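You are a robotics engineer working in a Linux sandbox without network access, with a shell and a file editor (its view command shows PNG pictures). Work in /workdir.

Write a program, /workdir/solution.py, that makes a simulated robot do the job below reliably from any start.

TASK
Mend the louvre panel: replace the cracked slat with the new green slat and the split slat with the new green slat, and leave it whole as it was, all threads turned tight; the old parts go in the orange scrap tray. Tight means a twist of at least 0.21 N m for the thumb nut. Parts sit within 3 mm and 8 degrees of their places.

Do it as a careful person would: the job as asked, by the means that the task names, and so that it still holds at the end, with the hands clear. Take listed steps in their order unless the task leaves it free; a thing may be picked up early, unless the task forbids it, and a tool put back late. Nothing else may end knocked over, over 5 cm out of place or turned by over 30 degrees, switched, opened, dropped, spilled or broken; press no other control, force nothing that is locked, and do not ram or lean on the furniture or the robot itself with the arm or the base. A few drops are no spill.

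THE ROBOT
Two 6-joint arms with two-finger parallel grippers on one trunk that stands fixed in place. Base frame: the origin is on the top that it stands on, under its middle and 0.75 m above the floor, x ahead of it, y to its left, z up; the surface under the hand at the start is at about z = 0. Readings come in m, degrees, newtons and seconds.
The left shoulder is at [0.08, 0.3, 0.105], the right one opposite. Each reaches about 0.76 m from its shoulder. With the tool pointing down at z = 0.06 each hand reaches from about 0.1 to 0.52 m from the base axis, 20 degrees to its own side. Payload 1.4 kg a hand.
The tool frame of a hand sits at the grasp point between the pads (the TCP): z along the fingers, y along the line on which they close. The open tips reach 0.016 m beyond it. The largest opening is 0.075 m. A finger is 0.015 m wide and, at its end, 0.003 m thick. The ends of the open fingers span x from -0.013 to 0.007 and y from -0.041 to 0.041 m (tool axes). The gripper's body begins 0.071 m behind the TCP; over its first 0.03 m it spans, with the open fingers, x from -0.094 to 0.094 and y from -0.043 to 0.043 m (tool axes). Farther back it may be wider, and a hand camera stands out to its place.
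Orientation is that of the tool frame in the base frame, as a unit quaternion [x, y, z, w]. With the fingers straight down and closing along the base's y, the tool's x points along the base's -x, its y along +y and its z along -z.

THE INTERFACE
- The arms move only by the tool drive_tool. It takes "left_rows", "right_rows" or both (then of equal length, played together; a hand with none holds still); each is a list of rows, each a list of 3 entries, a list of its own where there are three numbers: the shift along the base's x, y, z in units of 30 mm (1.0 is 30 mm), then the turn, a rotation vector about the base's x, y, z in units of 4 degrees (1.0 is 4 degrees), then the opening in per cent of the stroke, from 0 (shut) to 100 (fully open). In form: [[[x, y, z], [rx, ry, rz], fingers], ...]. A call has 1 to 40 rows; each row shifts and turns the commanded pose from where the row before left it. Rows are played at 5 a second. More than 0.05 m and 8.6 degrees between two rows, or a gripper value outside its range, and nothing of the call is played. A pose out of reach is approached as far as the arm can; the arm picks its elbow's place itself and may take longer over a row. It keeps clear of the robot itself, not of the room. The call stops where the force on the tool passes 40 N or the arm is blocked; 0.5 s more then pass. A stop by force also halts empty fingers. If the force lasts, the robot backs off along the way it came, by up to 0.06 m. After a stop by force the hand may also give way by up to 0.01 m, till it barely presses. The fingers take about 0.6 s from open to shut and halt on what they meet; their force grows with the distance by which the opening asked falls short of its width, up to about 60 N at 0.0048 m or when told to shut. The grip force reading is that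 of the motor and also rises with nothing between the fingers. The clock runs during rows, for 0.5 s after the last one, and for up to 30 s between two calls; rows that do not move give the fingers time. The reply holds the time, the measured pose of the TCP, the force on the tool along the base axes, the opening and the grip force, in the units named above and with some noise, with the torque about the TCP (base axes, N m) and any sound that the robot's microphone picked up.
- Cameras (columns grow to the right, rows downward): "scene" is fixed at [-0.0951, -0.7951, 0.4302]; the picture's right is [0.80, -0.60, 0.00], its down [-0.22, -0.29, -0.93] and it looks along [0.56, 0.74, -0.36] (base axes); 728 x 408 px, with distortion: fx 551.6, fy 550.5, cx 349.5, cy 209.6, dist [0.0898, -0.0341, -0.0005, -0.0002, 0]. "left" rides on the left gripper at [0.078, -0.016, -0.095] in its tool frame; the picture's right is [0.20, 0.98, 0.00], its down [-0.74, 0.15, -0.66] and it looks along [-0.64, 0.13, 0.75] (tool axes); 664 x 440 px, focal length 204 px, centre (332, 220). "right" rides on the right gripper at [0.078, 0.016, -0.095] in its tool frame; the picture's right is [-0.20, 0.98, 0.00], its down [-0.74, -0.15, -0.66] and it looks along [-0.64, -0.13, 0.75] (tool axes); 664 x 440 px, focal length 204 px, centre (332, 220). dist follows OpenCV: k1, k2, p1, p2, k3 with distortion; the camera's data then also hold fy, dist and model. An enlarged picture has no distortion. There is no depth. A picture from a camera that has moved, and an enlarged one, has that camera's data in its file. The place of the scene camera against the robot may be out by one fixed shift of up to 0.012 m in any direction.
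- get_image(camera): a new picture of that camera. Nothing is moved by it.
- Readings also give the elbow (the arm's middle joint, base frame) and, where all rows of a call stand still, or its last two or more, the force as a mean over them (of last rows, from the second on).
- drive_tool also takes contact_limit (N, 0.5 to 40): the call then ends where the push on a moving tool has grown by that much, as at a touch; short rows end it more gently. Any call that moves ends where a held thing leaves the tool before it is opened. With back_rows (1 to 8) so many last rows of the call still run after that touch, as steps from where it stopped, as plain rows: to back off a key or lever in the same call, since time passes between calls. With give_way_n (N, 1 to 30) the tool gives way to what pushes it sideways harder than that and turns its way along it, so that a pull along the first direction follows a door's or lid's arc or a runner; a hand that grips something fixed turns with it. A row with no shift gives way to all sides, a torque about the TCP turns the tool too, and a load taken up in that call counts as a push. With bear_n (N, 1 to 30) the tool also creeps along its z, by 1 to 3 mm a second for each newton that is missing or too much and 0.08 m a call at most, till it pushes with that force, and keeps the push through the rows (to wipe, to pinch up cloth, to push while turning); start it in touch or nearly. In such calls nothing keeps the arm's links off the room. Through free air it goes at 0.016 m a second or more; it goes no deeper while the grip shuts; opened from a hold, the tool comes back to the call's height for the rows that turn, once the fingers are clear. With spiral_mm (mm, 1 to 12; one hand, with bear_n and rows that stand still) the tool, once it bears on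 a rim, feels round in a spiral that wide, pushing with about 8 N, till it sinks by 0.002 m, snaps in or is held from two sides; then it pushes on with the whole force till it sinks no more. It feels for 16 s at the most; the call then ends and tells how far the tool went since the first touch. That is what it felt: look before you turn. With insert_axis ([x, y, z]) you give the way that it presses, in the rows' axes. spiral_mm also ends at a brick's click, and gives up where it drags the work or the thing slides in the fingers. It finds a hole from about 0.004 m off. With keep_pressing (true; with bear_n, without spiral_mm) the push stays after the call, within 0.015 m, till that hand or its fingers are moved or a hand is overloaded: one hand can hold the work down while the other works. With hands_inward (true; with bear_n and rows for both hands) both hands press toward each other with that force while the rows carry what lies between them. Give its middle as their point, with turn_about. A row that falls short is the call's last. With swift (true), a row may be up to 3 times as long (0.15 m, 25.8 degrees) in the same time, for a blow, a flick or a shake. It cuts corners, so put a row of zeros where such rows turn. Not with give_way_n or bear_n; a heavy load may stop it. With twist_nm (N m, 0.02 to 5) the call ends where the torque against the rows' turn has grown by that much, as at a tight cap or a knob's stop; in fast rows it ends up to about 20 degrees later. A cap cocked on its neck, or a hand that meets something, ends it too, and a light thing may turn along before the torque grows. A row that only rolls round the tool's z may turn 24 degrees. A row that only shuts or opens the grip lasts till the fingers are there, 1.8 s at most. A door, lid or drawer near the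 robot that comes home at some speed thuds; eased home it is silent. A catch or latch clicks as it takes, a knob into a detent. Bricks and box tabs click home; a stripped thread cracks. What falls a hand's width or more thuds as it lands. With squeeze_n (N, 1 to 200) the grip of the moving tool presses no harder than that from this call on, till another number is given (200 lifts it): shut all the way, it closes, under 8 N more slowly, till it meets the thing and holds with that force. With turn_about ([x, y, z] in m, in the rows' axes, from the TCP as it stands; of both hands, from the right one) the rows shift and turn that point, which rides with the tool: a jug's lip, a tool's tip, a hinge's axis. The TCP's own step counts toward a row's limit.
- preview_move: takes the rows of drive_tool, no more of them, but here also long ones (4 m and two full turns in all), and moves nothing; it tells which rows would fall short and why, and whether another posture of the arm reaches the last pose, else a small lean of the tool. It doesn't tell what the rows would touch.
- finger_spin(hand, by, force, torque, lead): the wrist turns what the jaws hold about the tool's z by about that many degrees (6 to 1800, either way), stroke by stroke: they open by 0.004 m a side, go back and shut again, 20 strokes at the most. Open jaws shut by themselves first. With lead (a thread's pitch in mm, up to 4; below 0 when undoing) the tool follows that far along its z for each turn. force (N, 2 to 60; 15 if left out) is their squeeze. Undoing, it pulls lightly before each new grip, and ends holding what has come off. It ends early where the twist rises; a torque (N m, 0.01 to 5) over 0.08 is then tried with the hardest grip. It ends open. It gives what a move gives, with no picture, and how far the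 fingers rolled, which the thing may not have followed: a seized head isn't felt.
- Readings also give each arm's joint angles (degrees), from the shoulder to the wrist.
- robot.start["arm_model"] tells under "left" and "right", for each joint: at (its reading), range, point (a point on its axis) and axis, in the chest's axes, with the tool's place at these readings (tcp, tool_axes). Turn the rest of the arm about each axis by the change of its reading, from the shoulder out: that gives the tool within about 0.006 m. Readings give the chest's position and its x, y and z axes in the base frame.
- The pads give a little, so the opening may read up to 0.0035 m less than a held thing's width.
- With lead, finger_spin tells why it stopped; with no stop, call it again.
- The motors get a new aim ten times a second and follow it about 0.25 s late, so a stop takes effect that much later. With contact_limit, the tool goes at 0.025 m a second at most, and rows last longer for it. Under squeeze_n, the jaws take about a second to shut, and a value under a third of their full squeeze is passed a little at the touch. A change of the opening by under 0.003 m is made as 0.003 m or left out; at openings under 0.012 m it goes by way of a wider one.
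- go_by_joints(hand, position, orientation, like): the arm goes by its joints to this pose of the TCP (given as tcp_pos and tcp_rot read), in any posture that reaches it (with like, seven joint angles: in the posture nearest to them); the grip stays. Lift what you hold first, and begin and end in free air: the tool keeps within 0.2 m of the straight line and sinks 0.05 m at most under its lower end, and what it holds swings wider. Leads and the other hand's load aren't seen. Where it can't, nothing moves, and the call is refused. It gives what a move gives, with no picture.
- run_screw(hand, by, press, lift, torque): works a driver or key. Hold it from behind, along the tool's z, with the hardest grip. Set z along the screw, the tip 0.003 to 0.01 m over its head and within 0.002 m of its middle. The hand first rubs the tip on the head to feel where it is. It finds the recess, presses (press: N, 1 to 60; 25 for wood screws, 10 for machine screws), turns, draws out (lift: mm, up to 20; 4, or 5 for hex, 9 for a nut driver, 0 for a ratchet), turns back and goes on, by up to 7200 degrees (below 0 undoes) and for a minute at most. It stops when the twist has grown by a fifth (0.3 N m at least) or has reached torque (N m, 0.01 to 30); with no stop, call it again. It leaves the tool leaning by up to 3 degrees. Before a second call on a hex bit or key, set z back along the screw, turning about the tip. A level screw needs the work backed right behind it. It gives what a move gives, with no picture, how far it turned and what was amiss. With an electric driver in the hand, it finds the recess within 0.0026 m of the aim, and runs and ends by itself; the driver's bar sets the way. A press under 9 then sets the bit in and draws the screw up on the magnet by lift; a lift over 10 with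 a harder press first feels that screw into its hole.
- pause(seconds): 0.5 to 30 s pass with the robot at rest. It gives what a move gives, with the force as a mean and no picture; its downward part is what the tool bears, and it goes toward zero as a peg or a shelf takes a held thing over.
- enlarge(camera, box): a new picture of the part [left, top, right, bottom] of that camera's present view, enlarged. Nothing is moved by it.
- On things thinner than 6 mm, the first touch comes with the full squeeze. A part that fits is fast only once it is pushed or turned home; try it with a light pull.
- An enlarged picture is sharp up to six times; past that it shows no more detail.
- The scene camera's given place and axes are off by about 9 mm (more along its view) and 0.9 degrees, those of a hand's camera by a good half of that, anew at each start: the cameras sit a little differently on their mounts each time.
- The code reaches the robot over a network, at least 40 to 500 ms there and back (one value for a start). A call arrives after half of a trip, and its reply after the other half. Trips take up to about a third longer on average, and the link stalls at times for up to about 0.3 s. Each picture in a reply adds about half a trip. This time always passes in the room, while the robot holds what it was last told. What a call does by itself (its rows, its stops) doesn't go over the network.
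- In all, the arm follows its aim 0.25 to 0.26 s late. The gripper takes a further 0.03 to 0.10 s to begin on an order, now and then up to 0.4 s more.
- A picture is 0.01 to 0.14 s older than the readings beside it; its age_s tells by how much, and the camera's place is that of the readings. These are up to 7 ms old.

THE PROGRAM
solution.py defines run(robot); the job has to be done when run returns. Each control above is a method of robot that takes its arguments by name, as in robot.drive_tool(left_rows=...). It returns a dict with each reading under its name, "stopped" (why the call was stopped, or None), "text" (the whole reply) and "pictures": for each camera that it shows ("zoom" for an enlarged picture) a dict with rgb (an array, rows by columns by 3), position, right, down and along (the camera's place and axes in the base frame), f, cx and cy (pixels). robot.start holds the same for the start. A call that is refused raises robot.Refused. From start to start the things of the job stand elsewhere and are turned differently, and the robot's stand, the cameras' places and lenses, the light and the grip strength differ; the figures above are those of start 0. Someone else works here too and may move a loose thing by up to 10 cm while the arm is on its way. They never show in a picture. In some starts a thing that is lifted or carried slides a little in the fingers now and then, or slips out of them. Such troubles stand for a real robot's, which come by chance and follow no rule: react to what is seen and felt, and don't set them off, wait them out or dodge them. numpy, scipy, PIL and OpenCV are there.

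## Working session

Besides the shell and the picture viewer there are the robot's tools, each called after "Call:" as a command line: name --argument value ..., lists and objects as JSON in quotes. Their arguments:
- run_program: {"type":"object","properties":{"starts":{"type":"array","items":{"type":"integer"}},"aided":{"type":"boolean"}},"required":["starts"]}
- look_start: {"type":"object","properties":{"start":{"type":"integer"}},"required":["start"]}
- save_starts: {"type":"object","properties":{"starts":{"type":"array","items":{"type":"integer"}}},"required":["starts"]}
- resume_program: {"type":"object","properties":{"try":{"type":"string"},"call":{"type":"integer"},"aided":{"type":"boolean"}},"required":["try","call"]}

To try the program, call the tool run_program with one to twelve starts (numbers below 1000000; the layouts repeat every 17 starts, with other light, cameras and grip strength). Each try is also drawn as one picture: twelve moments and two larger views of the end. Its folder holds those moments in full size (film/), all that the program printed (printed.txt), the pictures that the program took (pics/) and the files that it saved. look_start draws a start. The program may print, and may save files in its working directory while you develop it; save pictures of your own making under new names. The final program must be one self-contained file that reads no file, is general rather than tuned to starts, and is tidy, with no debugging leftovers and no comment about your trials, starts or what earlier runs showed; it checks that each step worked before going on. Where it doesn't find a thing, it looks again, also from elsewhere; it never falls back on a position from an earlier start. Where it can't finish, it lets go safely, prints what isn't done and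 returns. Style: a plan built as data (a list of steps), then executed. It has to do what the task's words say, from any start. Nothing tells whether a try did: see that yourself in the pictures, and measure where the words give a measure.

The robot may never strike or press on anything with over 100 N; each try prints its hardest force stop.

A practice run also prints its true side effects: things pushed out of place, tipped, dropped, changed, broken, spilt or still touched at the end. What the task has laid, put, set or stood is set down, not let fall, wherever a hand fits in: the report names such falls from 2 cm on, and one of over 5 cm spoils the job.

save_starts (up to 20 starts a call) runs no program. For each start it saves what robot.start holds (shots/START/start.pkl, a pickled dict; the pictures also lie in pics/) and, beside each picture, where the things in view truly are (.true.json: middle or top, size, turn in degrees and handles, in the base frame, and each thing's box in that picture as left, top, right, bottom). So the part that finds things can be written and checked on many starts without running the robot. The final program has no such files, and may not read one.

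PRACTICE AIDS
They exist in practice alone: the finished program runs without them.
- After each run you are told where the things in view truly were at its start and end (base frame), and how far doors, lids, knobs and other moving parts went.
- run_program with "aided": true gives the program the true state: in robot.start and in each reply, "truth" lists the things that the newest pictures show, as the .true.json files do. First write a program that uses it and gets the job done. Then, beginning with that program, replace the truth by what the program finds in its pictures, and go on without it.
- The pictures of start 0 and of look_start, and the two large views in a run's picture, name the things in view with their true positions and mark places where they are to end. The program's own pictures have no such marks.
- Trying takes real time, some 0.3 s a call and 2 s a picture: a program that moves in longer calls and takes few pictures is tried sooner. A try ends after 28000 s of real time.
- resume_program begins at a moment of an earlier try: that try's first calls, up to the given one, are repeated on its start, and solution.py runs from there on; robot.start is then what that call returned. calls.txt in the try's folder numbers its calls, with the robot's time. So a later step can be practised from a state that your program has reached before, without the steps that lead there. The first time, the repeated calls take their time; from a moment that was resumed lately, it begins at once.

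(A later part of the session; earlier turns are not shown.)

```bash
cd /workdir && sed -n 305,395p src/f_job.py; cat src/b_parts.py; cat dev/exp.py
```

```text
        self.room.pose[slat] = arm.tool @ arm.in_hand

    def fetch_left(self, slat, grips):
        """Get a slat into the left hand; the right one lays it down for that where needed."""
        for _ in range(6):
            if slat in self.room.seated:
                self.take_out(slat)
                self.put_away(self.right)
            elif self.room.pose[slat][1, 3] > LEFT_REACH and self.choose_grip(self.left, slat, grips):
                self.pick_up(self.left, slat, grips)
            else:
                self.shift_fallen(slat)
            if self.left.held:
                return
        raise Failed("the left hand cannot get hold of a slat")

    def shift_fallen(self, part):
        """Pick a part up as it lies, and lay it down better."""
        grips = ANY_GRIPS[part[0]]
        arm = self.right if part[0] != "slat" or self.choose_grip(self.right, part, grips) else self.left
        turning = part[0] == "nut" and tilt(self.room.pose[part]) > 60
        spot = self.turning_spot(part) if turning else self.spot_for(part)
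        self.pick_up(arm, part, grips)
        if arm.held:
            self.lay_down(arm, spot @ LOOKS[part[0]].pose)
            self.look_for(part)

    def inspect_hold(self, arm, over_frame=False):
        """See in close pictures how the held part lies in the fingers; over the frame, only a small change is believed."""
        kind, plain = arm.held[0], arm.look()
        in_hand = from_twist(to_twist(arm.in_hand @ arm.grip.tool) * PAD_PLANE) @ inv(arm.grip.tool)
        window = [(-0.105, 0, 0), (-0.02, 0, 0)] if kind == "slat" else corners(SOLIDS["nut"][:1])
        views = [arm.zoom(apply(arm.tool @ in_hand, window))] + [plain] * (kind != "nut")
        tool, solids, others = views[0].tool, moved(SOLIDS[kind], in_hand), self.room.scenery(arm.held)
        pose, share = fit(views, solids, tool, (3, 0.3, 5, 0.1, 0.3 if kind == "nut" else 1.5, 0.3), others)
        if share < SURE and (kind == "nut" or not over_frame):
            sought = seek(views, solids, LOOKS[kind].tell, [tool], (7, 0.3, 5, 0.1, 5, 0.3), others)
            pose, share = max((pose, share), (sought[0], sought[1] - 0.1), key=lambda found: found[1])
        print("DEV in hand", fmt(arm.in_hand @ arm.grip.tool), "->", fmt(inv(tool) @ pose @ in_hand @ arm.grip.tool), "%.2f" % share)
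        if share > (SURE if over_frame and kind != "nut" else LIKELY):
            arm.in_hand = inv(tool) @ pose @ in_hand

    # letting go

    def let_go(self, arm, back):
        """Open the fingers and draw them back along their length."""
        arm.held = None
        arm.set_fingers(min(arm.grip.gap, arm.grip.width + 0.011))
        arm.pull(-back * arm.tool[:3, 2])

    def lay_down(self, arm, pose):
        """Lower the held part until it touches, as near to a pose as the hand can lean, and let it tip the rest."""
        part, axes = arm.held, BODIES[arm.held[0]].axes
        points = corners(SOLIDS[part[0]])
        rolled = [pose @ axes @ turn(x=roll) @ inv(axes) for roll in sorted(range(-180, 180, 2), key=abs)]
        held = min(rolled, key=lambda T: max(lean(T @ inv(arm.in_hand)), MOST_LEAN + 3 * (part[0] == "slat")))
        foot = points[apply(held, points)[:, 2].argmin()]
        if held is not rolled[0]:
            held = shift(*(apply(pose, foot) - apply(held, foot))) @ held
            held = raised(held, apply(pose, points)[:, 2].min() - apply(held, foot)[2])
        goal = held @ inv(arm.in_hand)
        arm.travel(raised(goal, 0.014), within=3 * MM)
        touched = arm.creep(raised(goal, -0.012), -UP, step=3 * MM)
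        print("DEV set down", touched, fmt6(gap(goal, arm.tool)), arm.force, arm.torque)
        arm.ease(-UP)
        self.room.pose[part] = shift(*(arm.tool - goal)[:2, 3]) @ pose
        self.let_go(arm, 0.04)

    def find_spot(self, footprint, wish, room, usable, count=30, yaws=(0,)):
        for dy in (0, -0.08, 0.08):
            self.room.survey(self.right, wish[0, 3] - 0.05, wish[1, 3] + dy)
            for spot in islice(self.room.free_spots(footprint, wish, room), count):
                for yaw in yaws:
                    if usable(spot @ turn(z=yaw)):
                        print("DEV spot", fmt(spot @ turn(z=yaw)))
                        return spot @ turn(z=yaw)
        raise Failed("there is no free place on the table")

    def spot_for(self, part):
        """A bare place where the right hand can lay a part; all slats share one that the left hand reaches too."""
        kind, side = part
        key = kind if kind == "slat" else part
        if key not in self.spots:
            frame, tool = level(self.frame), GRIPS[kind].tool
            if kind == "slat":
                footprint, wish, room, tool = (0.09, 0.036), frame @ shift(-0.02, 0.2), 0.03, shift(0, 0.008, 0.0185) @ tool
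                wish[1, 3] = max(wish[1, 3], 0.02)
            elif kind == "strip":
                footprint, wish, room = FOOTPRINTS[kind], flat(0.27, -0.42 + 0.035 * side), 0.02
            else:
                wish = frame @ shift(-0.155, 0.04) if side == NEAR else flat(0.46, -0.39, heading(frame))
# ---------------------------------------------------------------- the parts
# Frame axes: x along the slats, y along the strips, z up from the table, origin between the studs.

STUD_X, STUD_TOP = 0.090, 0.049
RAIL_TOP, STRIP_TOP = 0.027, 0.037
DOWEL_Y = 0.130
SLAT_Y = [0.04 * (i - 2.5) for i in range(6)]
SLAT_Z, SLAT_LEAN = 0.021, 40.0
TRAY_FLOOR, REST_Z = 0.004, 0.030


def both(a):
    return -a, a


def frame_solids():
    notches = [-0.15] + [y + side for y in SLAT_Y for side in both(0.0078)] + [0.15]
    solids = []
    for s in both(1):
        solids += [box((s * 0.0872, s * 0.105), both(0.15), (0, RAIL_TOP)),
                   box((s * 0.075, s * 0.0873), both(0.15), (0, 0.015)),
                   box(both(0.0748), (s * 0.124, s * 0.15), (0, 0.0366)),
                   cylinder(s * STUD_X, 0, 0.003, (RAIL_TOP, STUD_TOP - MM))]
        solids += [box((s * 0.075, s * 0.0873), tooth, (0.014, RAIL_TOP)) for tooth in zip(notches[::2], notches[1::2])]
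        solids += [cylinder(s * STUD_X, y, 0.0028, (RAIL_TOP, 0.0342)) for y in both(DOWEL_Y)]
    return solids


def bar(half_x, half_y, corner, z):
    """A green bar along z with its long edges taken off by the steps in corner."""
    half = [(half_x - dx, half_y - dy) for dx, dy in corner]
    half += [(-x, y) for x, y in half[::-1]]
    return prism(np.r_[half, np.negative(half)], z, GREEN, smooth=True)


def slat_solids():
    plate = bar(0.022, 0.003, [(0, 0.0018), (0.0005, 0.0005), (0.0018, 0)], both(0.073))
    tenons = [bar(0.006, 0.006, [(0, 0.0011), (0.0011, 0)], (s * 0.071, s * 0.0861)) for s in both(1)]
    return moved([plate], turn(x=SLAT_LEAN) @ turn(y=90)) + moved(tenons, turn(y=90))


def strip_solids():
    holes = [cylinder(x, 0, 0.0037, (0.009, 0.01001), HOLE) for x in (-DOWEL_Y, 0, DOWEL_Y)]
    return [box(both(0.148), both(0.0145), (0, 0.01))] + holes


def nut_solids():
    return [cylinder(0, 0, 0.014, (0.0056, 0.0134), sides=24), cylinder(0, 0, 0.0133, (0.013, 0.014), LID, sides=24),
            cylinder(0, 0, 0.0074, (0, 0.0057), sides=16), cylinder(0, 0, 0.0034, (0.013, 0.01401), HOLE)]


def plain_nut_solids():
    return [cylinder(0, 0, 0.014, (0.0056, 0.014)), cylinder(0, 0, 0.0074, (0, 0.0057), sides=8)]


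def tray_solids():
    walls = [box((s * 0.112, s * 0.115), both(0.075), (0, 0.03), ORANGE) for s in both(1)]
    walls += [box(both(0.115), (s * 0.072, s * 0.075), (0, 0.03), ORANGE) for s in both(1)]
    return walls + [box(both(0.114), both(0.074), (0, TRAY_FLOOR), ORANGE)]


def rest_solids():
    bars = [box((s * 0.077, s * 0.087), both(0.049), (0, 0.024), PLAIN) for s in both(1)]
    return bars + [box(both(0.1), both(0.065), (0, 0.006), PLAIN)]


def hand_solids(opening):
    """Slightly oversized fingers and palm in the tool frame."""
    sections = [((-0.011, 0.0085), 0.0035, 0.0168), ((-0.085, 0.010), 0.0235, -0.060), ((-0.085, 0.010), 0.0235, -0.08)]
    fingers = [hull([(x, s * (opening / 2 + y), z) for xs, thick, z in sections for x in xs for y in (-0.0008, thick)])
               for s in both(1)]
    return fingers + [hull([(x, y, z) for x in (-0.094, 0.011) for y in both(0.045) for z in (-0.065, -0.2)])]


def hand_points(opening):
    """Points all over the fingers, the gripper's body and the camera, in the tool frame."""
    bulk = [box(both(0.094), both(0.043), (-0.071, -0.11)), box((0.06, 0.1), both(0.04), (-0.08, -0.125))]
    u = np.array([0, 0.03, 0.08, 0.15, 0.3, 0.5])[:, None, None, None]
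    return np.vstack([(u * s.corners + (1 - u) * s.corners[:, None]).reshape(-1, 3) for s in hand_solids(opening)[:2] + bulk])


def corners(solids):
    return np.vstack([solid.corners for solid in solids])
# practice only: extra steps that try the hand-over, the slat check and ways of feeling for the dowels
def _rng(job):
    if 'rng' not in DEV:
        st=job.right.robot.start; DEV['rng']=np.random.default_rng(int(abs(st['left_tcp_pos'][0])*1e4+abs(st['right_tcp_pos'][2])*1e7+abs(st['left_tcp_pos'][2])*1e9))
    return DEV['rng']
def exp_pass(job,i):
    seat=('slat',i)
    if not DEV.get('passed'):
        job.take_out(seat); DEV['passed']=True; job.put_away(job.right)
    if seat not in job.room.seated: job.fetch(seat); job.put_in(seat)
def exp_misseat(job):
    if DEV.get('mis'): return
    rng=_rng(job); seat=('slat',int(rng.choice([0,2,3,5]))); arm=job.right
    job.take_out(seat); DEV['mis']=True
    off=[flat(0,.003,2.5),flat(0,-.003,2.5),flat(0,.003,-2.5),flat(0,-.003,-2.5),flat(0,.005,0)][rng.integers(5)]
    goal=job.frame@SEATS[seat]@off@inv(arm.in_hand); arm.move(raised(goal,.03),within=MM); arm.creep(goal,-UP); arm.ease(-UP)
    print('DEV misseat',seat,fmt(inv(job.frame@SEATS[seat])@arm.tool@arm.in_hand)); job.let_go(arm,.04); job.room.seated.add(seat)
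_wiggle=Arm.wiggle
def _wig(self,radius,yaw):
    v=DEV.get('variant',0)
    if v==0: return _wiggle(self,radius,yaw)
    if v==1: return _wiggle(self,0.5*MM,yaw*1.25)
    n=36; a=np.linspace(0,2*np.pi,n+1); k=np.arange(n+1)
    path=np.c_[radius*.6*np.sin(3*a),radius*.6*np.sin(2*a),3*MM*(k%4==1)+3*MM*(k%4==2),np.zeros((n+1,2)),np.radians(yaw*.4)*np.sin(a)]
    self.drive([self.row(s) for s in np.diff(path,axis=0)]+[self.row()])
Arm.wiggle=_wig
def exp_strip(job,side,n):
    seat=('strip',side); rng=_rng(job); key=('strip done',side,n)
    if seat in job.room.seated and DEV.get(key): return
    job.fetch(seat); DEV[key]=True
    DEV['variant']=int((n+DEV.setdefault('v0',rng.integers(3)))%3)
    bias=flat(rng.normal()*.3*MM,-side*.4*MM+rng.normal()*.3*MM,rng.normal()*.25)
    print('DEV variant',DEV['variant'],side,fmt(bias))
    try: job.put_in(seat,bias)
    finally: DEV['variant']=0
def exp_strip_high(job):
    seat=('strip',NEAR)
    if DEV.get('high'): return job.put_on_strip(NEAR)
    job.fetch(seat); DEV['high']=True; keep=WAYS['strip']; WAYS['strip']=keep._replace(slack=.015,feel=[])
    try: job.put_in(seat,flat(0,.4*MM,.6))
    finally: WAYS['strip']=keep
def _after(name,*steps):
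    k=[s[0] for s in PLAN].index(name)+1; PLAN[k:k]=steps
_after('put in the second new slat',('pass a slat',exp_pass,4),('misseat',exp_misseat))
_after('put on the far strip',*[('far strip again',exp_strip,FAR,n) for n in range(3)])
_after('put on the near strip',*[('near strip again',exp_strip,NEAR,n) for n in range(3)],('strip left high',exp_strip_high))
```

```bash
cd /workdir && cat src/e_room.py; cat mk.py dev/hooks.py dev/run.py dev/drops.py
```

```text
# ---------------------------------------------------------------- finding things

NEAR, FAR = -1, 1
FRAME, TRAY, REST = ("frame", 0), ("tray", 0), ("rest", 0)
NEW_SLATS = [("slat", "new 0"), ("slat", "new 1")]
SLOTS = [shift(0, y, REST_Z) for y in both(0.031)]
SEATS = {**{("nut", s): shift(s * STUD_X, 0, STRIP_TOP) for s in both(1)},
         **{("strip", s): flat(s * STUD_X, 0, 90, RAIL_TOP) for s in both(1)},
         **{("slat", i): shift(0, y, SLAT_Z) for i, y in enumerate(SLAT_Y)}}
SOLIDS = {"frame": frame_solids(), "tray": tray_solids(), "rest": rest_solids(),
          "nut": nut_solids(), "strip": strip_solids(), "slat": slat_solids()}
SEATED_SOLIDS = {**SOLIDS, "nut": plain_nut_solids()}
FOOTPRINTS = {"frame": (0.105, 0.15), "tray": (0.115, 0.075), "rest": (0.1, 0.065),
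              "nut": (0.014, 0.014), "strip": (0.148, 0.0145), "slat": (0.086, 0.022)}

# How a thing shows from above: its colour, its pattern at some heights, and its pose over that pattern.
Look = namedtuple("Look", "tell patches heights yaws pose")
LOOKS = {
    "frame": Look(is_green, [(0.125, 0.17, -1), (0.105, 0.15, 1), (0.075, 0.124, 0)], [STRIP_TOP], range(-60, 61, 4), shift()),
    "tray": Look(is_orange, [(0.135, 0.095, -1), (0.115, 0.075, 1)], [0.002, 0.03], range(-88, 91, 2), shift()),
    "strip": Look(is_green, [(0.165, 0.026, -1), (0.148, 0.0145, 1)], [0.008], range(-90, 90, 3), shift()),
    "nut": Look(is_brass, [(0.021, 0.021, -1), (0.016, 0.016, 0), (0.011, 0.011, 1)], [0.014], [0], shift()),
    "slat": Look(is_green, [(0.1, 0.034, -1), (0.086, 0.022, 0), (0.073, 0.02, 1)], [0.009], range(-88, 91, 4),
                 shift(z=0.0075) @ turn(x=90 - SLAT_LEAN)),
    "racked slat": Look(is_green, [(0.1, 0.032, -1), (0.086, 0.022, 0), (0.073, 0.012, 1)], [REST_Z], range(-60, 61, 4),
                        shift(z=REST_Z)),
}

# How a loose part can lie: axes through its middle with z across its flat side, the turns about them that leave
# it the same, the attitudes that a fall leaves it in, the spread of a fall, and the tilt that still counts as flat.
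Body = namedtuple("Body", "axes same attitudes spread flat")
BODIES = {
    "nut": Body(shift(z=0.0098), [turn(z=a + b) for a in (0, 90, 30, -30, 60, -60) for b in (0, 180)],
                [turn(), turn(x=180), turn(x=90), turn(x=-90), turn(y=90), turn(y=-90)], (18, 18, 18, 20, 20, 20), 18),
    "strip": Body(shift(z=0.005), [turn(), turn(x=180), turn(z=180), turn(y=180)],
                  [turn(), turn(), turn(x=90)], (25, 22, 18, 12, 6, 12), 4),
    "slat": Body(turn(x=SLAT_LEAN - 90), [turn(), turn(x=180)],
                 [turn(), turn(x=55), turn(x=-55)], (18, 18, 18, 20, 6, 12), 20),
}
SURE, LIKELY, FAINT = 0.55, 0.35, 0.15
CELL = 0.004
TABLE = np.dstack([*np.mgrid[0.06:0.5:CELL, -0.56:0.56:CELL], np.zeros((110, 280))])
LOOKOUT, ELBOW_ROOM = 0.19, 0.16
LOOKS_ROUND = ((0, 0, 0.14), (-0.04, -0.07, 0.2), (0.04, 0.07, 0.2), (0, -0.16, 0.35), (0, 0.16, 0.35))


def settled(kind, pose):
    """The pose of a loose part, made flat if it is nearly so; a nut gets a level x axis."""
    body = BODIES[kind]
    T = pose @ body.axes
    if kind == "nut":
        across = np.cross(UP, T[:3, 2]) if body.flat < tilt(T) < 180 - body.flat else np.array([1.0, 0, 0])
        T = T @ turn(z=np.degrees(np.arctan2(across @ T[:3, 1], across @ T[:3, 0])))
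    up = T[2, :3]
    nearest = np.sign(up) * (np.abs(up) == np.abs(up).max())
    if up @ nearest > np.cos(np.radians(body.flat)):
        T = T @ turn(*np.degrees(np.cross(nearest, up)))
    return T @ inv(body.axes)


def same_poses(kind, pose):
    body = BODIES[kind]
    return [pose @ body.axes @ T @ inv(body.axes) for T in body.same]


def overhead(arm, x, y, z):
    """The hand pointing down over a place, or over the nearest one where the arm has room."""
    shoulder_x, shoulder_y = arm.pivots[0, :2]
    nearest = max(0.17, shoulder_x + np.sqrt(max(ELBOW_ROOM ** 2 - (y - shoulder_y) ** 2, 0)))
    poses = [flat(a, y, 0, z) @ DOWN for a in np.linspace(np.clip(x, nearest, 0.43), nearest, 8)]
    return next((pose for pose in poses if arm.reaches(pose)), poses[-1])


class Room:
    """What is known of the table: the poses of things, what sits in the frame, and where the top is bare."""

    def __init__(self, right, left):
        self.right, self.left = right, left
        self.pose = {}
        self.astray, self.last_found = {}, None
        self.seated = set(SEATS)
        self.bare = np.zeros(TABLE.shape[:2], bool)

    def solids(self, thing):
        parts = sorted(self.seated) if thing == FRAME else []
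        return SOLIDS[thing[0]] + [solid for part in parts for solid in moved(SEATED_SOLIDS[part[0]], SEATS[part])]

    def loads(self, without=None):
        """What the hands hold; for a part that is held out to be taken, the hand that holds it."""
        solids = []
        for arm in (self.right, self.left):
            if arm.held in self.pose:
                solids += moved(hand_solids(arm.opening), arm.tool)
            elif arm.held not in (None, without):
                solids += moved(SOLIDS[arm.held[0]], arm.tool @ arm.in_hand)
        return solids

    def scenery(self, without=None):
        return self.loads(without) + [solid for thing, pose in self.pose.items() if thing != without
                                      for solid in moved(self.solids(thing), pose)]

    def survey(self, arm, x, y, height=LOOKOUT):
        """Look down on a place from high up, and note where the table is bare."""
        arm.travel(overhead(arm, min(x - 0.08, 0.3), y, height), within=0.02)
        view = arm.look()
        colours, seen = view.colours(TABLE, self.scenery())
        self.bare[seen] = is_bare(colours[seen])
        return view

    def candidates(self, view, thing, look, around, reach, count=4):
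        """Poses [(share, pose)] at which a thing may be seen, the best fitting first."""
        known = [pose[:2, 3] for other, pose in self.pose.items() if other != thing and other[0] == thing[0]]
        fits = []
        for score, place in search(view, look, around, reach, self.loads(), count):
            if score > 0.3 and all(np.linalg.norm(place[:2, 3] - other) > 0.02 for other in known):
                spread = (12, 12, 12, 5, 5, 5) if thing == FRAME else (8, 8, 4, 12 if thing[0] == "slat" else 2, 2, 4)
                pose, share = fit([view], self.solids(thing), place @ look.pose, spread, self.scenery(thing), (12, 8, 4, 3, 1.5))
                fits.append((share, pose))
                if share > SURE:
                    break
        return sorted(fits, key=lambda found: -found[0])

    def find(self, arm, thing, around, look):
        """Look for a thing from above, first around a place and then from elsewhere."""
        self.pose.pop(thing, None)
        for dx, dy, reach in LOOKS_ROUND:
            view = self.survey(arm, around[0] + dx, around[1] + dy)
            for share, pose in self.candidates(view, thing, look, around, reach)[:1]:
                if share > LIKELY:
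                    self.pose[thing] = pose
                    return
        raise Failed(f"a {thing[0]} is not to be seen")

    def find_tray(self):
        """The tray is told by its colour, and from beside it, where a held slat does not hide it."""
        around = self.pose.get(TRAY, flat(0.3, 0.36))[:2, 3]
        for dx, dy, reach in LOOKS_ROUND * 2:
            view = self.survey(self.left, around[0] + dx + 0.03, max(around[1] + dy - 0.18, 0), 0.14)
            score, pose = search(view, LOOKS["tray"], around, reach, self.loads(), 1)[0]
            print("DEV tray %.2f" % score, fmt(pose))
            if score > 0.4:
                if np.linalg.norm(pose[:2, 3] - around) < 0.03:
                    self.pose[TRAY] = pose
                    return
                around = pose[:2, 3]
        raise Failed("the tray is not to be seen")

    def find_rest(self, around):
        """Find the new slats that are still on the rest, and the rest under them."""
        racked = [slat for slat in NEW_SLATS if REST not in self.pose or slat in self.pose]
        for thing in racked + [REST]:
            self.pose.pop(thing, None)
        for slat in racked:
            self.find(self.left, slat, around, LOOKS["racked slat"])
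        for slat, pose in zip(racked, sorted((self.pose[slat] for slat in racked), key=lambda pose: pose[1, 3])):
            self.pose[slat], self.pose[REST] = pose, level(pose @ inv(SLOTS[NEW_SLATS.index(slat)]))

    def sight(self, thing, views, enough=FAINT):
        """Bring a thing's pose up to date from close by; False if it is not where it was."""
        kind, before, others = thing[0], self.pose[thing], self.scenery(thing)
        spread = (5, 5, 3, 1, 1, 3)
        if kind == "slat":
            spread = (5, 5, 3, 4, 2, 3)
        elif kind in BODIES:
            before = settled(kind, before)
        else:
            before = level(before)
        pose, share = fit(views, self.solids(thing), before, spread, others)
        if share < SURE and len(views) > 1:
            sought = seek(views, SOLIDS[kind], LOOKS[kind].tell, [before], (8, 8, 6, 5, 3, 3), others)[:2]
            pose, share = max((pose, share), sought, key=lambda found: found[1])
        seen = share > SURE or (share > enough and distance(before, pose, lever=FOOTPRINTS[kind][0]) < 5 * MM)
        if seen:
            self.pose[thing] = pose
        return seen

    def arm_for(self, pose):
        return self.right if pose[1, 3] < 0.08 else self.left

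    def places_to_search(self, kind, last):
        """Where a part was last, and then wherever its colour shows."""
        yield level(last)
        x, y = last[:2, 3]
        for dx, dy, reach in LOOKS_ROUND:
            view = self.survey(self.arm_for(shift(x, y + dy)), x + dx, y + dy)
            for score, place in search(view, LOOKS[kind], (x, y), reach, self.scenery(), 2):
                if score > 0.25:
                    yield place

    def views_round(self, kind, place):
        """Three enlarged views of a place, with the things under it brought up to date."""
        arm, (x, y) = self.arm_for(place), place[:2, 3]
        half = np.add(FOOTPRINTS[kind], 0.045)
        window, wide, close = apply(place, [(a, b, 0.02) for a in both(half[0]) for b in both(half[1])]), [], []
        for dx, dy in ((-0.06, 0), (0, -0.05), (0, 0.05)):
            arm.travel(overhead(arm, x + dx, y + dy, 0.115), within=0.01)
            wide.append(arm.look())
            close.append(arm.zoom(window))
        for thing in (FRAME, REST, TRAY):
            if np.linalg.norm(self.pose[thing][:2, 3] - (x, y)) < 0.25:
                pose, share = fit(wide, self.solids(thing), level(self.pose[thing]), (5, 5, 3, 1, 1, 3), self.scenery(thing))
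                if share > FAINT:
                    self.pose[thing] = pose
        return close

    def locate(self, part):
        """Find a part that has gone astray, however it lies."""
        kind, body = part[0], BODIES[part[0]]
        solids = moved(SOLIDS[kind], inv(body.axes))
        found = []
        for place in self.places_to_search(kind, self.astray[part]):
            views = self.views_round(kind, place)
            guesses = [raised(place, 0.022) @ attitude for attitude in body.attitudes]
            pose, share, outline = seek(views, solids, LOOKS[kind].tell, guesses, body.spread, self.scenery())
            rests = overlap(apply(raised(pose, -0.007), edge_points(solids, 0.003)[0]), self.scenery()) > 0
            plain = outline > 0.018 and (share > FAINT or kind == "nut")
            if plain or (rests and outline * share > 0.003):
                found.append((outline, pose))
            if plain or len(found) > 1:
                break
        if not found:
            raise Failed(f"a {kind} is not to be seen")
        del self.astray[part]
        self.last_found = part
        self.pose[part] = min(same_poses(kind, max(found, key=lambda entry: entry[0])[1] @ inv(body.axes)), key=tilt)
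        self.note_if_seated(part)

    def sits_in(self, seat, pose):
        kind = seat[0]
        offs = [to_twist(inv(self.pose[FRAME] @ SEATS[seat]) @ T) for T in same_poses(kind, pose)]
        if kind == "nut":
            return np.linalg.norm(offs[0][:2]) < 3 * MM and offs[0][2] < 0.011 and tilt(pose) < 15
        ends = FOOTPRINTS[kind][0]
        slack = 2.5 * MM
        return any((np.abs(off) < (3.5 * MM, slack, slack, 0.15, slack / ends, slack / ends)).all() for off in offs)

    def note_if_seated(self, part):
        for seat in set(SEATS) - self.seated:
            if seat[0] == part[0] and self.sits_in(seat, self.pose[part]):
                self.seated.add(seat)
                del self.pose[part]
                return

    def free_spots(self, footprint, wish, room):
        """Level poses at which a footprint has bare table around it, those with room and near a wished one first."""
        free = self.bare.copy()
        for thing, pose in self.pose.items():
            free &= (np.abs(apply(inv(level(pose)), TABLE)[..., :2]) > FOOTPRINTS[thing[0]]).any(-1)
        clearance = cv2.distanceTransform(np.uint8(free), cv2.DIST_L2, 5) * CELL
        radius = int(np.hypot(*footprint) / CELL) + 1
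        cells = np.dstack([*np.mgrid[-radius:radius + 1, -radius:radius + 1] * CELL, np.zeros((2 * radius + 1,) * 2)])
        away = np.linalg.norm(TABLE[..., :2] - wish[:2, 3], axis=-1)
        yaws, scores = heading(wish) + np.array([0, -8, 8, -16, 16]), []
        for yaw in yaws:
            covered = (np.abs(apply(turn(z=-yaw), cells)[..., :2]) <= footprint).all(-1)
            least = cv2.erode(clearance, np.uint8(covered), borderValue=0)
            scores.append(np.where(least > 0, np.minimum(least, room) - 0.08 * away - 1e-4 * abs(yaw - yaws[0]), -1))
        scores = np.array(scores)
        while scores.max() > -1:
            k, i, j = np.unravel_index(scores.argmax(), scores.shape)
            yield flat(*TABLE[i, j, :2], yaws[k])
            scores[:, np.linalg.norm(TABLE - TABLE[i, j], axis=-1) < 0.015] = -1
"""mk.py [run call] [last=N] [extra.py]: build a development solution.py"""
import sys,glob,base64,ast
a=sys.argv[1:]; last=[x for x in a if x.startswith('last=')]; extra=[x for x in a if x.endswith('.py')]; a=[x for x in a if x not in last+extra]
res=None
if a: res=(int(a[1]),base64.b64encode(open(f'runs/{a[0]}/state_{int(a[1]):04d}.pkl','rb').read()).decode())
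s=''.join(open(f).read() for f in sorted(glob.glob('src/*.py')))+'\n'+open('dev/hooks.py').read()+''.join(open(f).read() for f in extra)+f'RESUME={res!r}\nLAST={last[0][5:] if last else None}\n'+open('dev/run.py').read()
ast.parse(s); open('solution.py','w').write(s)
import pickle, time
np.set_printoptions(precision=4,suppress=True,linewidth=170)
DEV={'n':0,'truth':None,'calls':0}
LOG=open('log.txt','w'); OUT=open('out.txt','w'); _print=print
def print(*a): _print(*a,file=OUT,flush=True)
class Spy:
    def __init__(s,robot):
        s._r=robot; s.start=dict(robot.start); s.start['pictures']={**{k:dict(position=[0,0,0],right=[1,0,0],down=[0,1,0],along=[0,0,1]) for k in('left','right')},**s.start.get('pictures',{})}; DEV['last']=s.start; DEV['clock']=s.start['clock']; s.Refused=robot.Refused; DEV['truth']=robot.start.get('truth')
    def __getattr__(s,k):
        f=getattr(s._r,k)
        def g(**a):
            r=f(**a); DEV['calls']+=1
            if r.get('truth'): DEV['truth']=r['truth']
            if 'clock' in r: DEV['clock']=r['clock']
            skip=('left_','right_','clock','chest','taken','right joints','left joints')
            ls=[l for l in r['text'].split('\n') if not l.startswith(skip) and 'f, cx and cy' not in l and l.strip()]
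            ls=[l.replace('the force on the tool changed by as much as was asked; the commanded pose now lies on the row\'s line, as far along as the tool got','TOUCH') for l in ls]
            if k=='drive_tool':
                sd='right' if 'right_rows' in a else 'left'
                LOG.write('#%d t=%.1f %s n=%d %s pos %s F %s T %s open %.1f grip %.0f %s\n'%(DEV['calls'],r['clock'],sd,len(a[sd+'_rows']),{x:y for x,y in a.items() if 'rows' not in x},np.round(np.array(r[sd+'_tcp_pos'])*1000,1),r[sd+'_ft_force'],r[sd+'_torque'],r[sd+'_opening']*1000,r[sd+'_grasp_force'],' | '.join(ls))); LOG.flush()
            if ls: print('   #%d %s %s'%(DEV['calls'],k,' | '.join(ls)[:500]))
            if k in('get_image','enlarge'): DEV['rgb']=list(r['pictures'].values())[0]['rgb']
            DEV['last']=r
            return r
        return g
_vinit=View.__init__
def _vi(self,picture,arm):
    _vinit(self,picture,arm); self.n=DEV['calls']; self.truth=DEV['truth']
    d=dict(png=cv2.imencode('.png',np.asarray(picture['rgb'])[...,::-1])[1].tobytes(),pic={k:v for k,v in picture.items() if k!='rgb'},side=arm.side,joints=arm.joints,opening=arm.opening,errors=arm.errors,mount=arm.mount,given=arm.given_mount,base=arm.base,truth=DEV['truth'],held=arm.held,in_hand=arm.in_hand,pose=dict(DEV['job'].room.pose),seated=set(DEV['job'].room.seated))
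    d['astray']=dict(DEV['job'].room.astray); pickle.dump(d,open('v%04d.pkl'%self.n,'wb'))
View.__init__=_vi
def fmt(T):
    t=to_twist(T); return '[%.1f %.1f %.1f | %.2f %.2f %.2f]'%(*(t[:3]*1000),*np.degrees(t[3:]))
def fmt6(t): return '[%.1f %.1f %.1f | %.2f %.2f %.2f]'%(*(t[:3]*1000),*np.degrees(t[3:]))
def truth(name):
    return [(t['centre'],t['yaw'],t['tilt']) for t in (DEV['truth'] or []) if name in t['name'] and 'centre' in t]
def overlay(view,solids,pose,others=(),sc=2):
    im=cv2.resize(np.uint8(view.image),None,fx=sc,fy=sc,interpolation=cv2.INTER_CUBIC)
    _,px,_,g=model_edges(view,solids,others,pose)
    for (u,v),s in zip(px*sc,g): cv2.circle(im,(int(u),int(v)),1,(255,255,255) if s else (255,0,255),-1)
    return im
_fit=fit
def fit(views,solids,guess,spread,others=(),*a,**k):
    pose,share=_fit(views,solids,guess,spread,others,*a,**k)
    if DEV.get('quiet'): return pose,share
    print('   fit',[v.n for v in views],len(solids),fmt(pose),'moved',fmt(inv(guess)@pose),'%.2f'%share)
    for v in views:
        DEV['n']+=1
        cv2.imwrite('f%04d_%03d.jpg'%(v.n,DEV['n']),overlay(v,solids,pose,others)[...,::-1],[1,85])
    return pose,share
_seek=seek
def seek(views,solids,tell,guesses,spread,others):
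    DEV['quiet']=True; pose,share,sup=_seek(views,solids,tell,guesses,spread,others); DEV['quiet']=False
    pickle.dump(([v.n for v in views],[s.__dict__ for s in solids],tell.__name__,guesses,spread,[s.__dict__ for s in others],pose),open('s%04d.pkl'%views[-1].n,'wb'))
    for v in views:
        DEV['n']+=1
        cv2.imwrite('f%04d_%03d_seek.jpg'%(v.n,DEV['n']),overlay(v,solids,pose,others)[...,::-1],[1,85])
    return pose,share,sup
import base64,traceback
KEEP=('errors','mount','given_mount','fingers','base')
def _dump(job,k):
    st={'step':k,'job':{n:v for n,v in job.__dict__.items() if n not in('right','left','room','obstacles')},'room':{n:v for n,v in job.room.__dict__.items() if n not in('right','left')},
        'arms':{s:{n:v for n,v in getattr(job,s).__dict__.items() if n in KEEP} for s in('right','left')}}
    pickle.dump(st,open('state_%04d.pkl'%DEV['calls'],'wb'))
def _trace(cls,*names):
    for n in names:
        def w(self,*a,_f=getattr(cls,n),_n=n,**k):
            print('>',_n,*[x.side if isinstance(x,Arm) else x for x in a if isinstance(x,(Arm,str)) or isinstance(x,tuple) and isinstance(x[0],str)],'#%d'%DEV['calls'])
            r=_f(self,*a,**k)
            if _n=='choose_grip': print('  grip',r and (fmt(r[0].tool@DOWN),r[0].gap,r[1]),'part',fmt(self.room.pose[a[1]]))
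            if _n=='locate': print('  located',a[0],a[0] in self.pose and fmt(self.pose[a[0]]),'in frame',a[0] in self.pose and fmt(inv(self.pose[FRAME])@self.pose[a[0]]),truth(a[0][0])[:0])
            return r
        setattr(cls,n,w)
_trace(Job,'choose_grip','pick_up','look_for','take_out','shift_fallen','put_away','put_in','lay_down','unscrew'); _trace(Room,'locate','find')
def run(robot):
    robot=Spy(robot); job=Job(robot); first=0; t0=time.time(); DEV['job']=job
    if RESUME:
        DEV['calls']=RESUME[0]; st=pickle.loads(base64.b64decode(RESUME[1])); first=st['step']; job.__dict__.update(st['job']); job.room.__dict__.update(st['room'])
        for s in st['arms']: getattr(job,s).__dict__.update(st['arms'][s])
    for k,(name,step,*args) in list(enumerate(PLAN))[first:LAST]:
        _dump(job,k); DEV['step']=k; print('=== step %d %s: call %d, clock %.0f, real %.0f'%(k,name,DEV['calls'],DEV['clock'],time.time()-t0))
        for attempt in range(ATTEMPTS):
            try:
                if attempt: job.take_stock()
                step(job,*args); break
            except (Failed,robot.Refused) as e:
                print('TROUBLE',e,'#%d'%DEV['calls']); _print(k,str(e)[:60],DEV['calls'])
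        else:
            print('FAILED'); _print('FAILED',name); job.give_up(); return
    _dump(job,k+1); print('=== end: call %d, clock %.0f, real %.0f'%(DEV['calls'],DEV['clock'],time.time()-t0))
    print({k:fmt(v) for k,v in job.room.pose.items()})
# practice only: open the fingers on the way, to try the recovery
_drive=Arm.drive
DROP={'rng':None,'left':None,'key':None,'count':{}}
DROP_P=0.45; DROP_SHARE=0.7
def _dropping(self,rows,**options):
    if DROP['rng'] is None:
        st=self.robot.start; DROP['rng']=np.random.default_rng(int(abs(st['left_tcp_pos'][0])*1e4+abs(st['right_tcp_pos'][2])*1e7+abs(st['left_tcp_pos'][2])*1e9))
        DROP['on']=DROP['rng'].random()<DROP_SHARE; print('DROPS',DROP['on']); _print('drops',DROP['on'])
    rng=DROP['rng']
    if not self.held:
        if DROP['key'] and DROP['key'][0]==self.side: DROP['key']=None
    elif DROP['on']:
        if DROP['key'] is None:
            DROP['key']=(self.side,self.held); k=(DEV['step'],self.side)
            DROP['left']=rng.integers(4,{'nut':34,'strip':48,'slat':50}[self.held[0]]) if rng.random()<DROP_P and k not in DROP['count'] else 1e9
            DROP['count'][k]=1
        if len(rows)>=4 and len(rows)!=21:
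            if DROP['left']<len(rows):
                n=max(1,int(DROP['left'])); DROP['left']=1e9; held,self.held=self.held,None
                _drive(self,rows[:n]+[self.row(fingers=100*(self.opening+.008)/STROKE)]*4)
                self.held=held; print('DROPPED',held,fmt(self.tool@self.in_hand),'in frame',fmt(inv(DEV['job'].frame)@self.tool@self.in_hand),'#%d'%DEV['calls'])
                self.opening=0
                if DEV.get('dry'): DEV['dry']()
                return _drive(self,[self.row()]*2)
            DROP['left']-=len(rows)
    return _drive(self,rows,**options)
Arm.drive=_dropping
```

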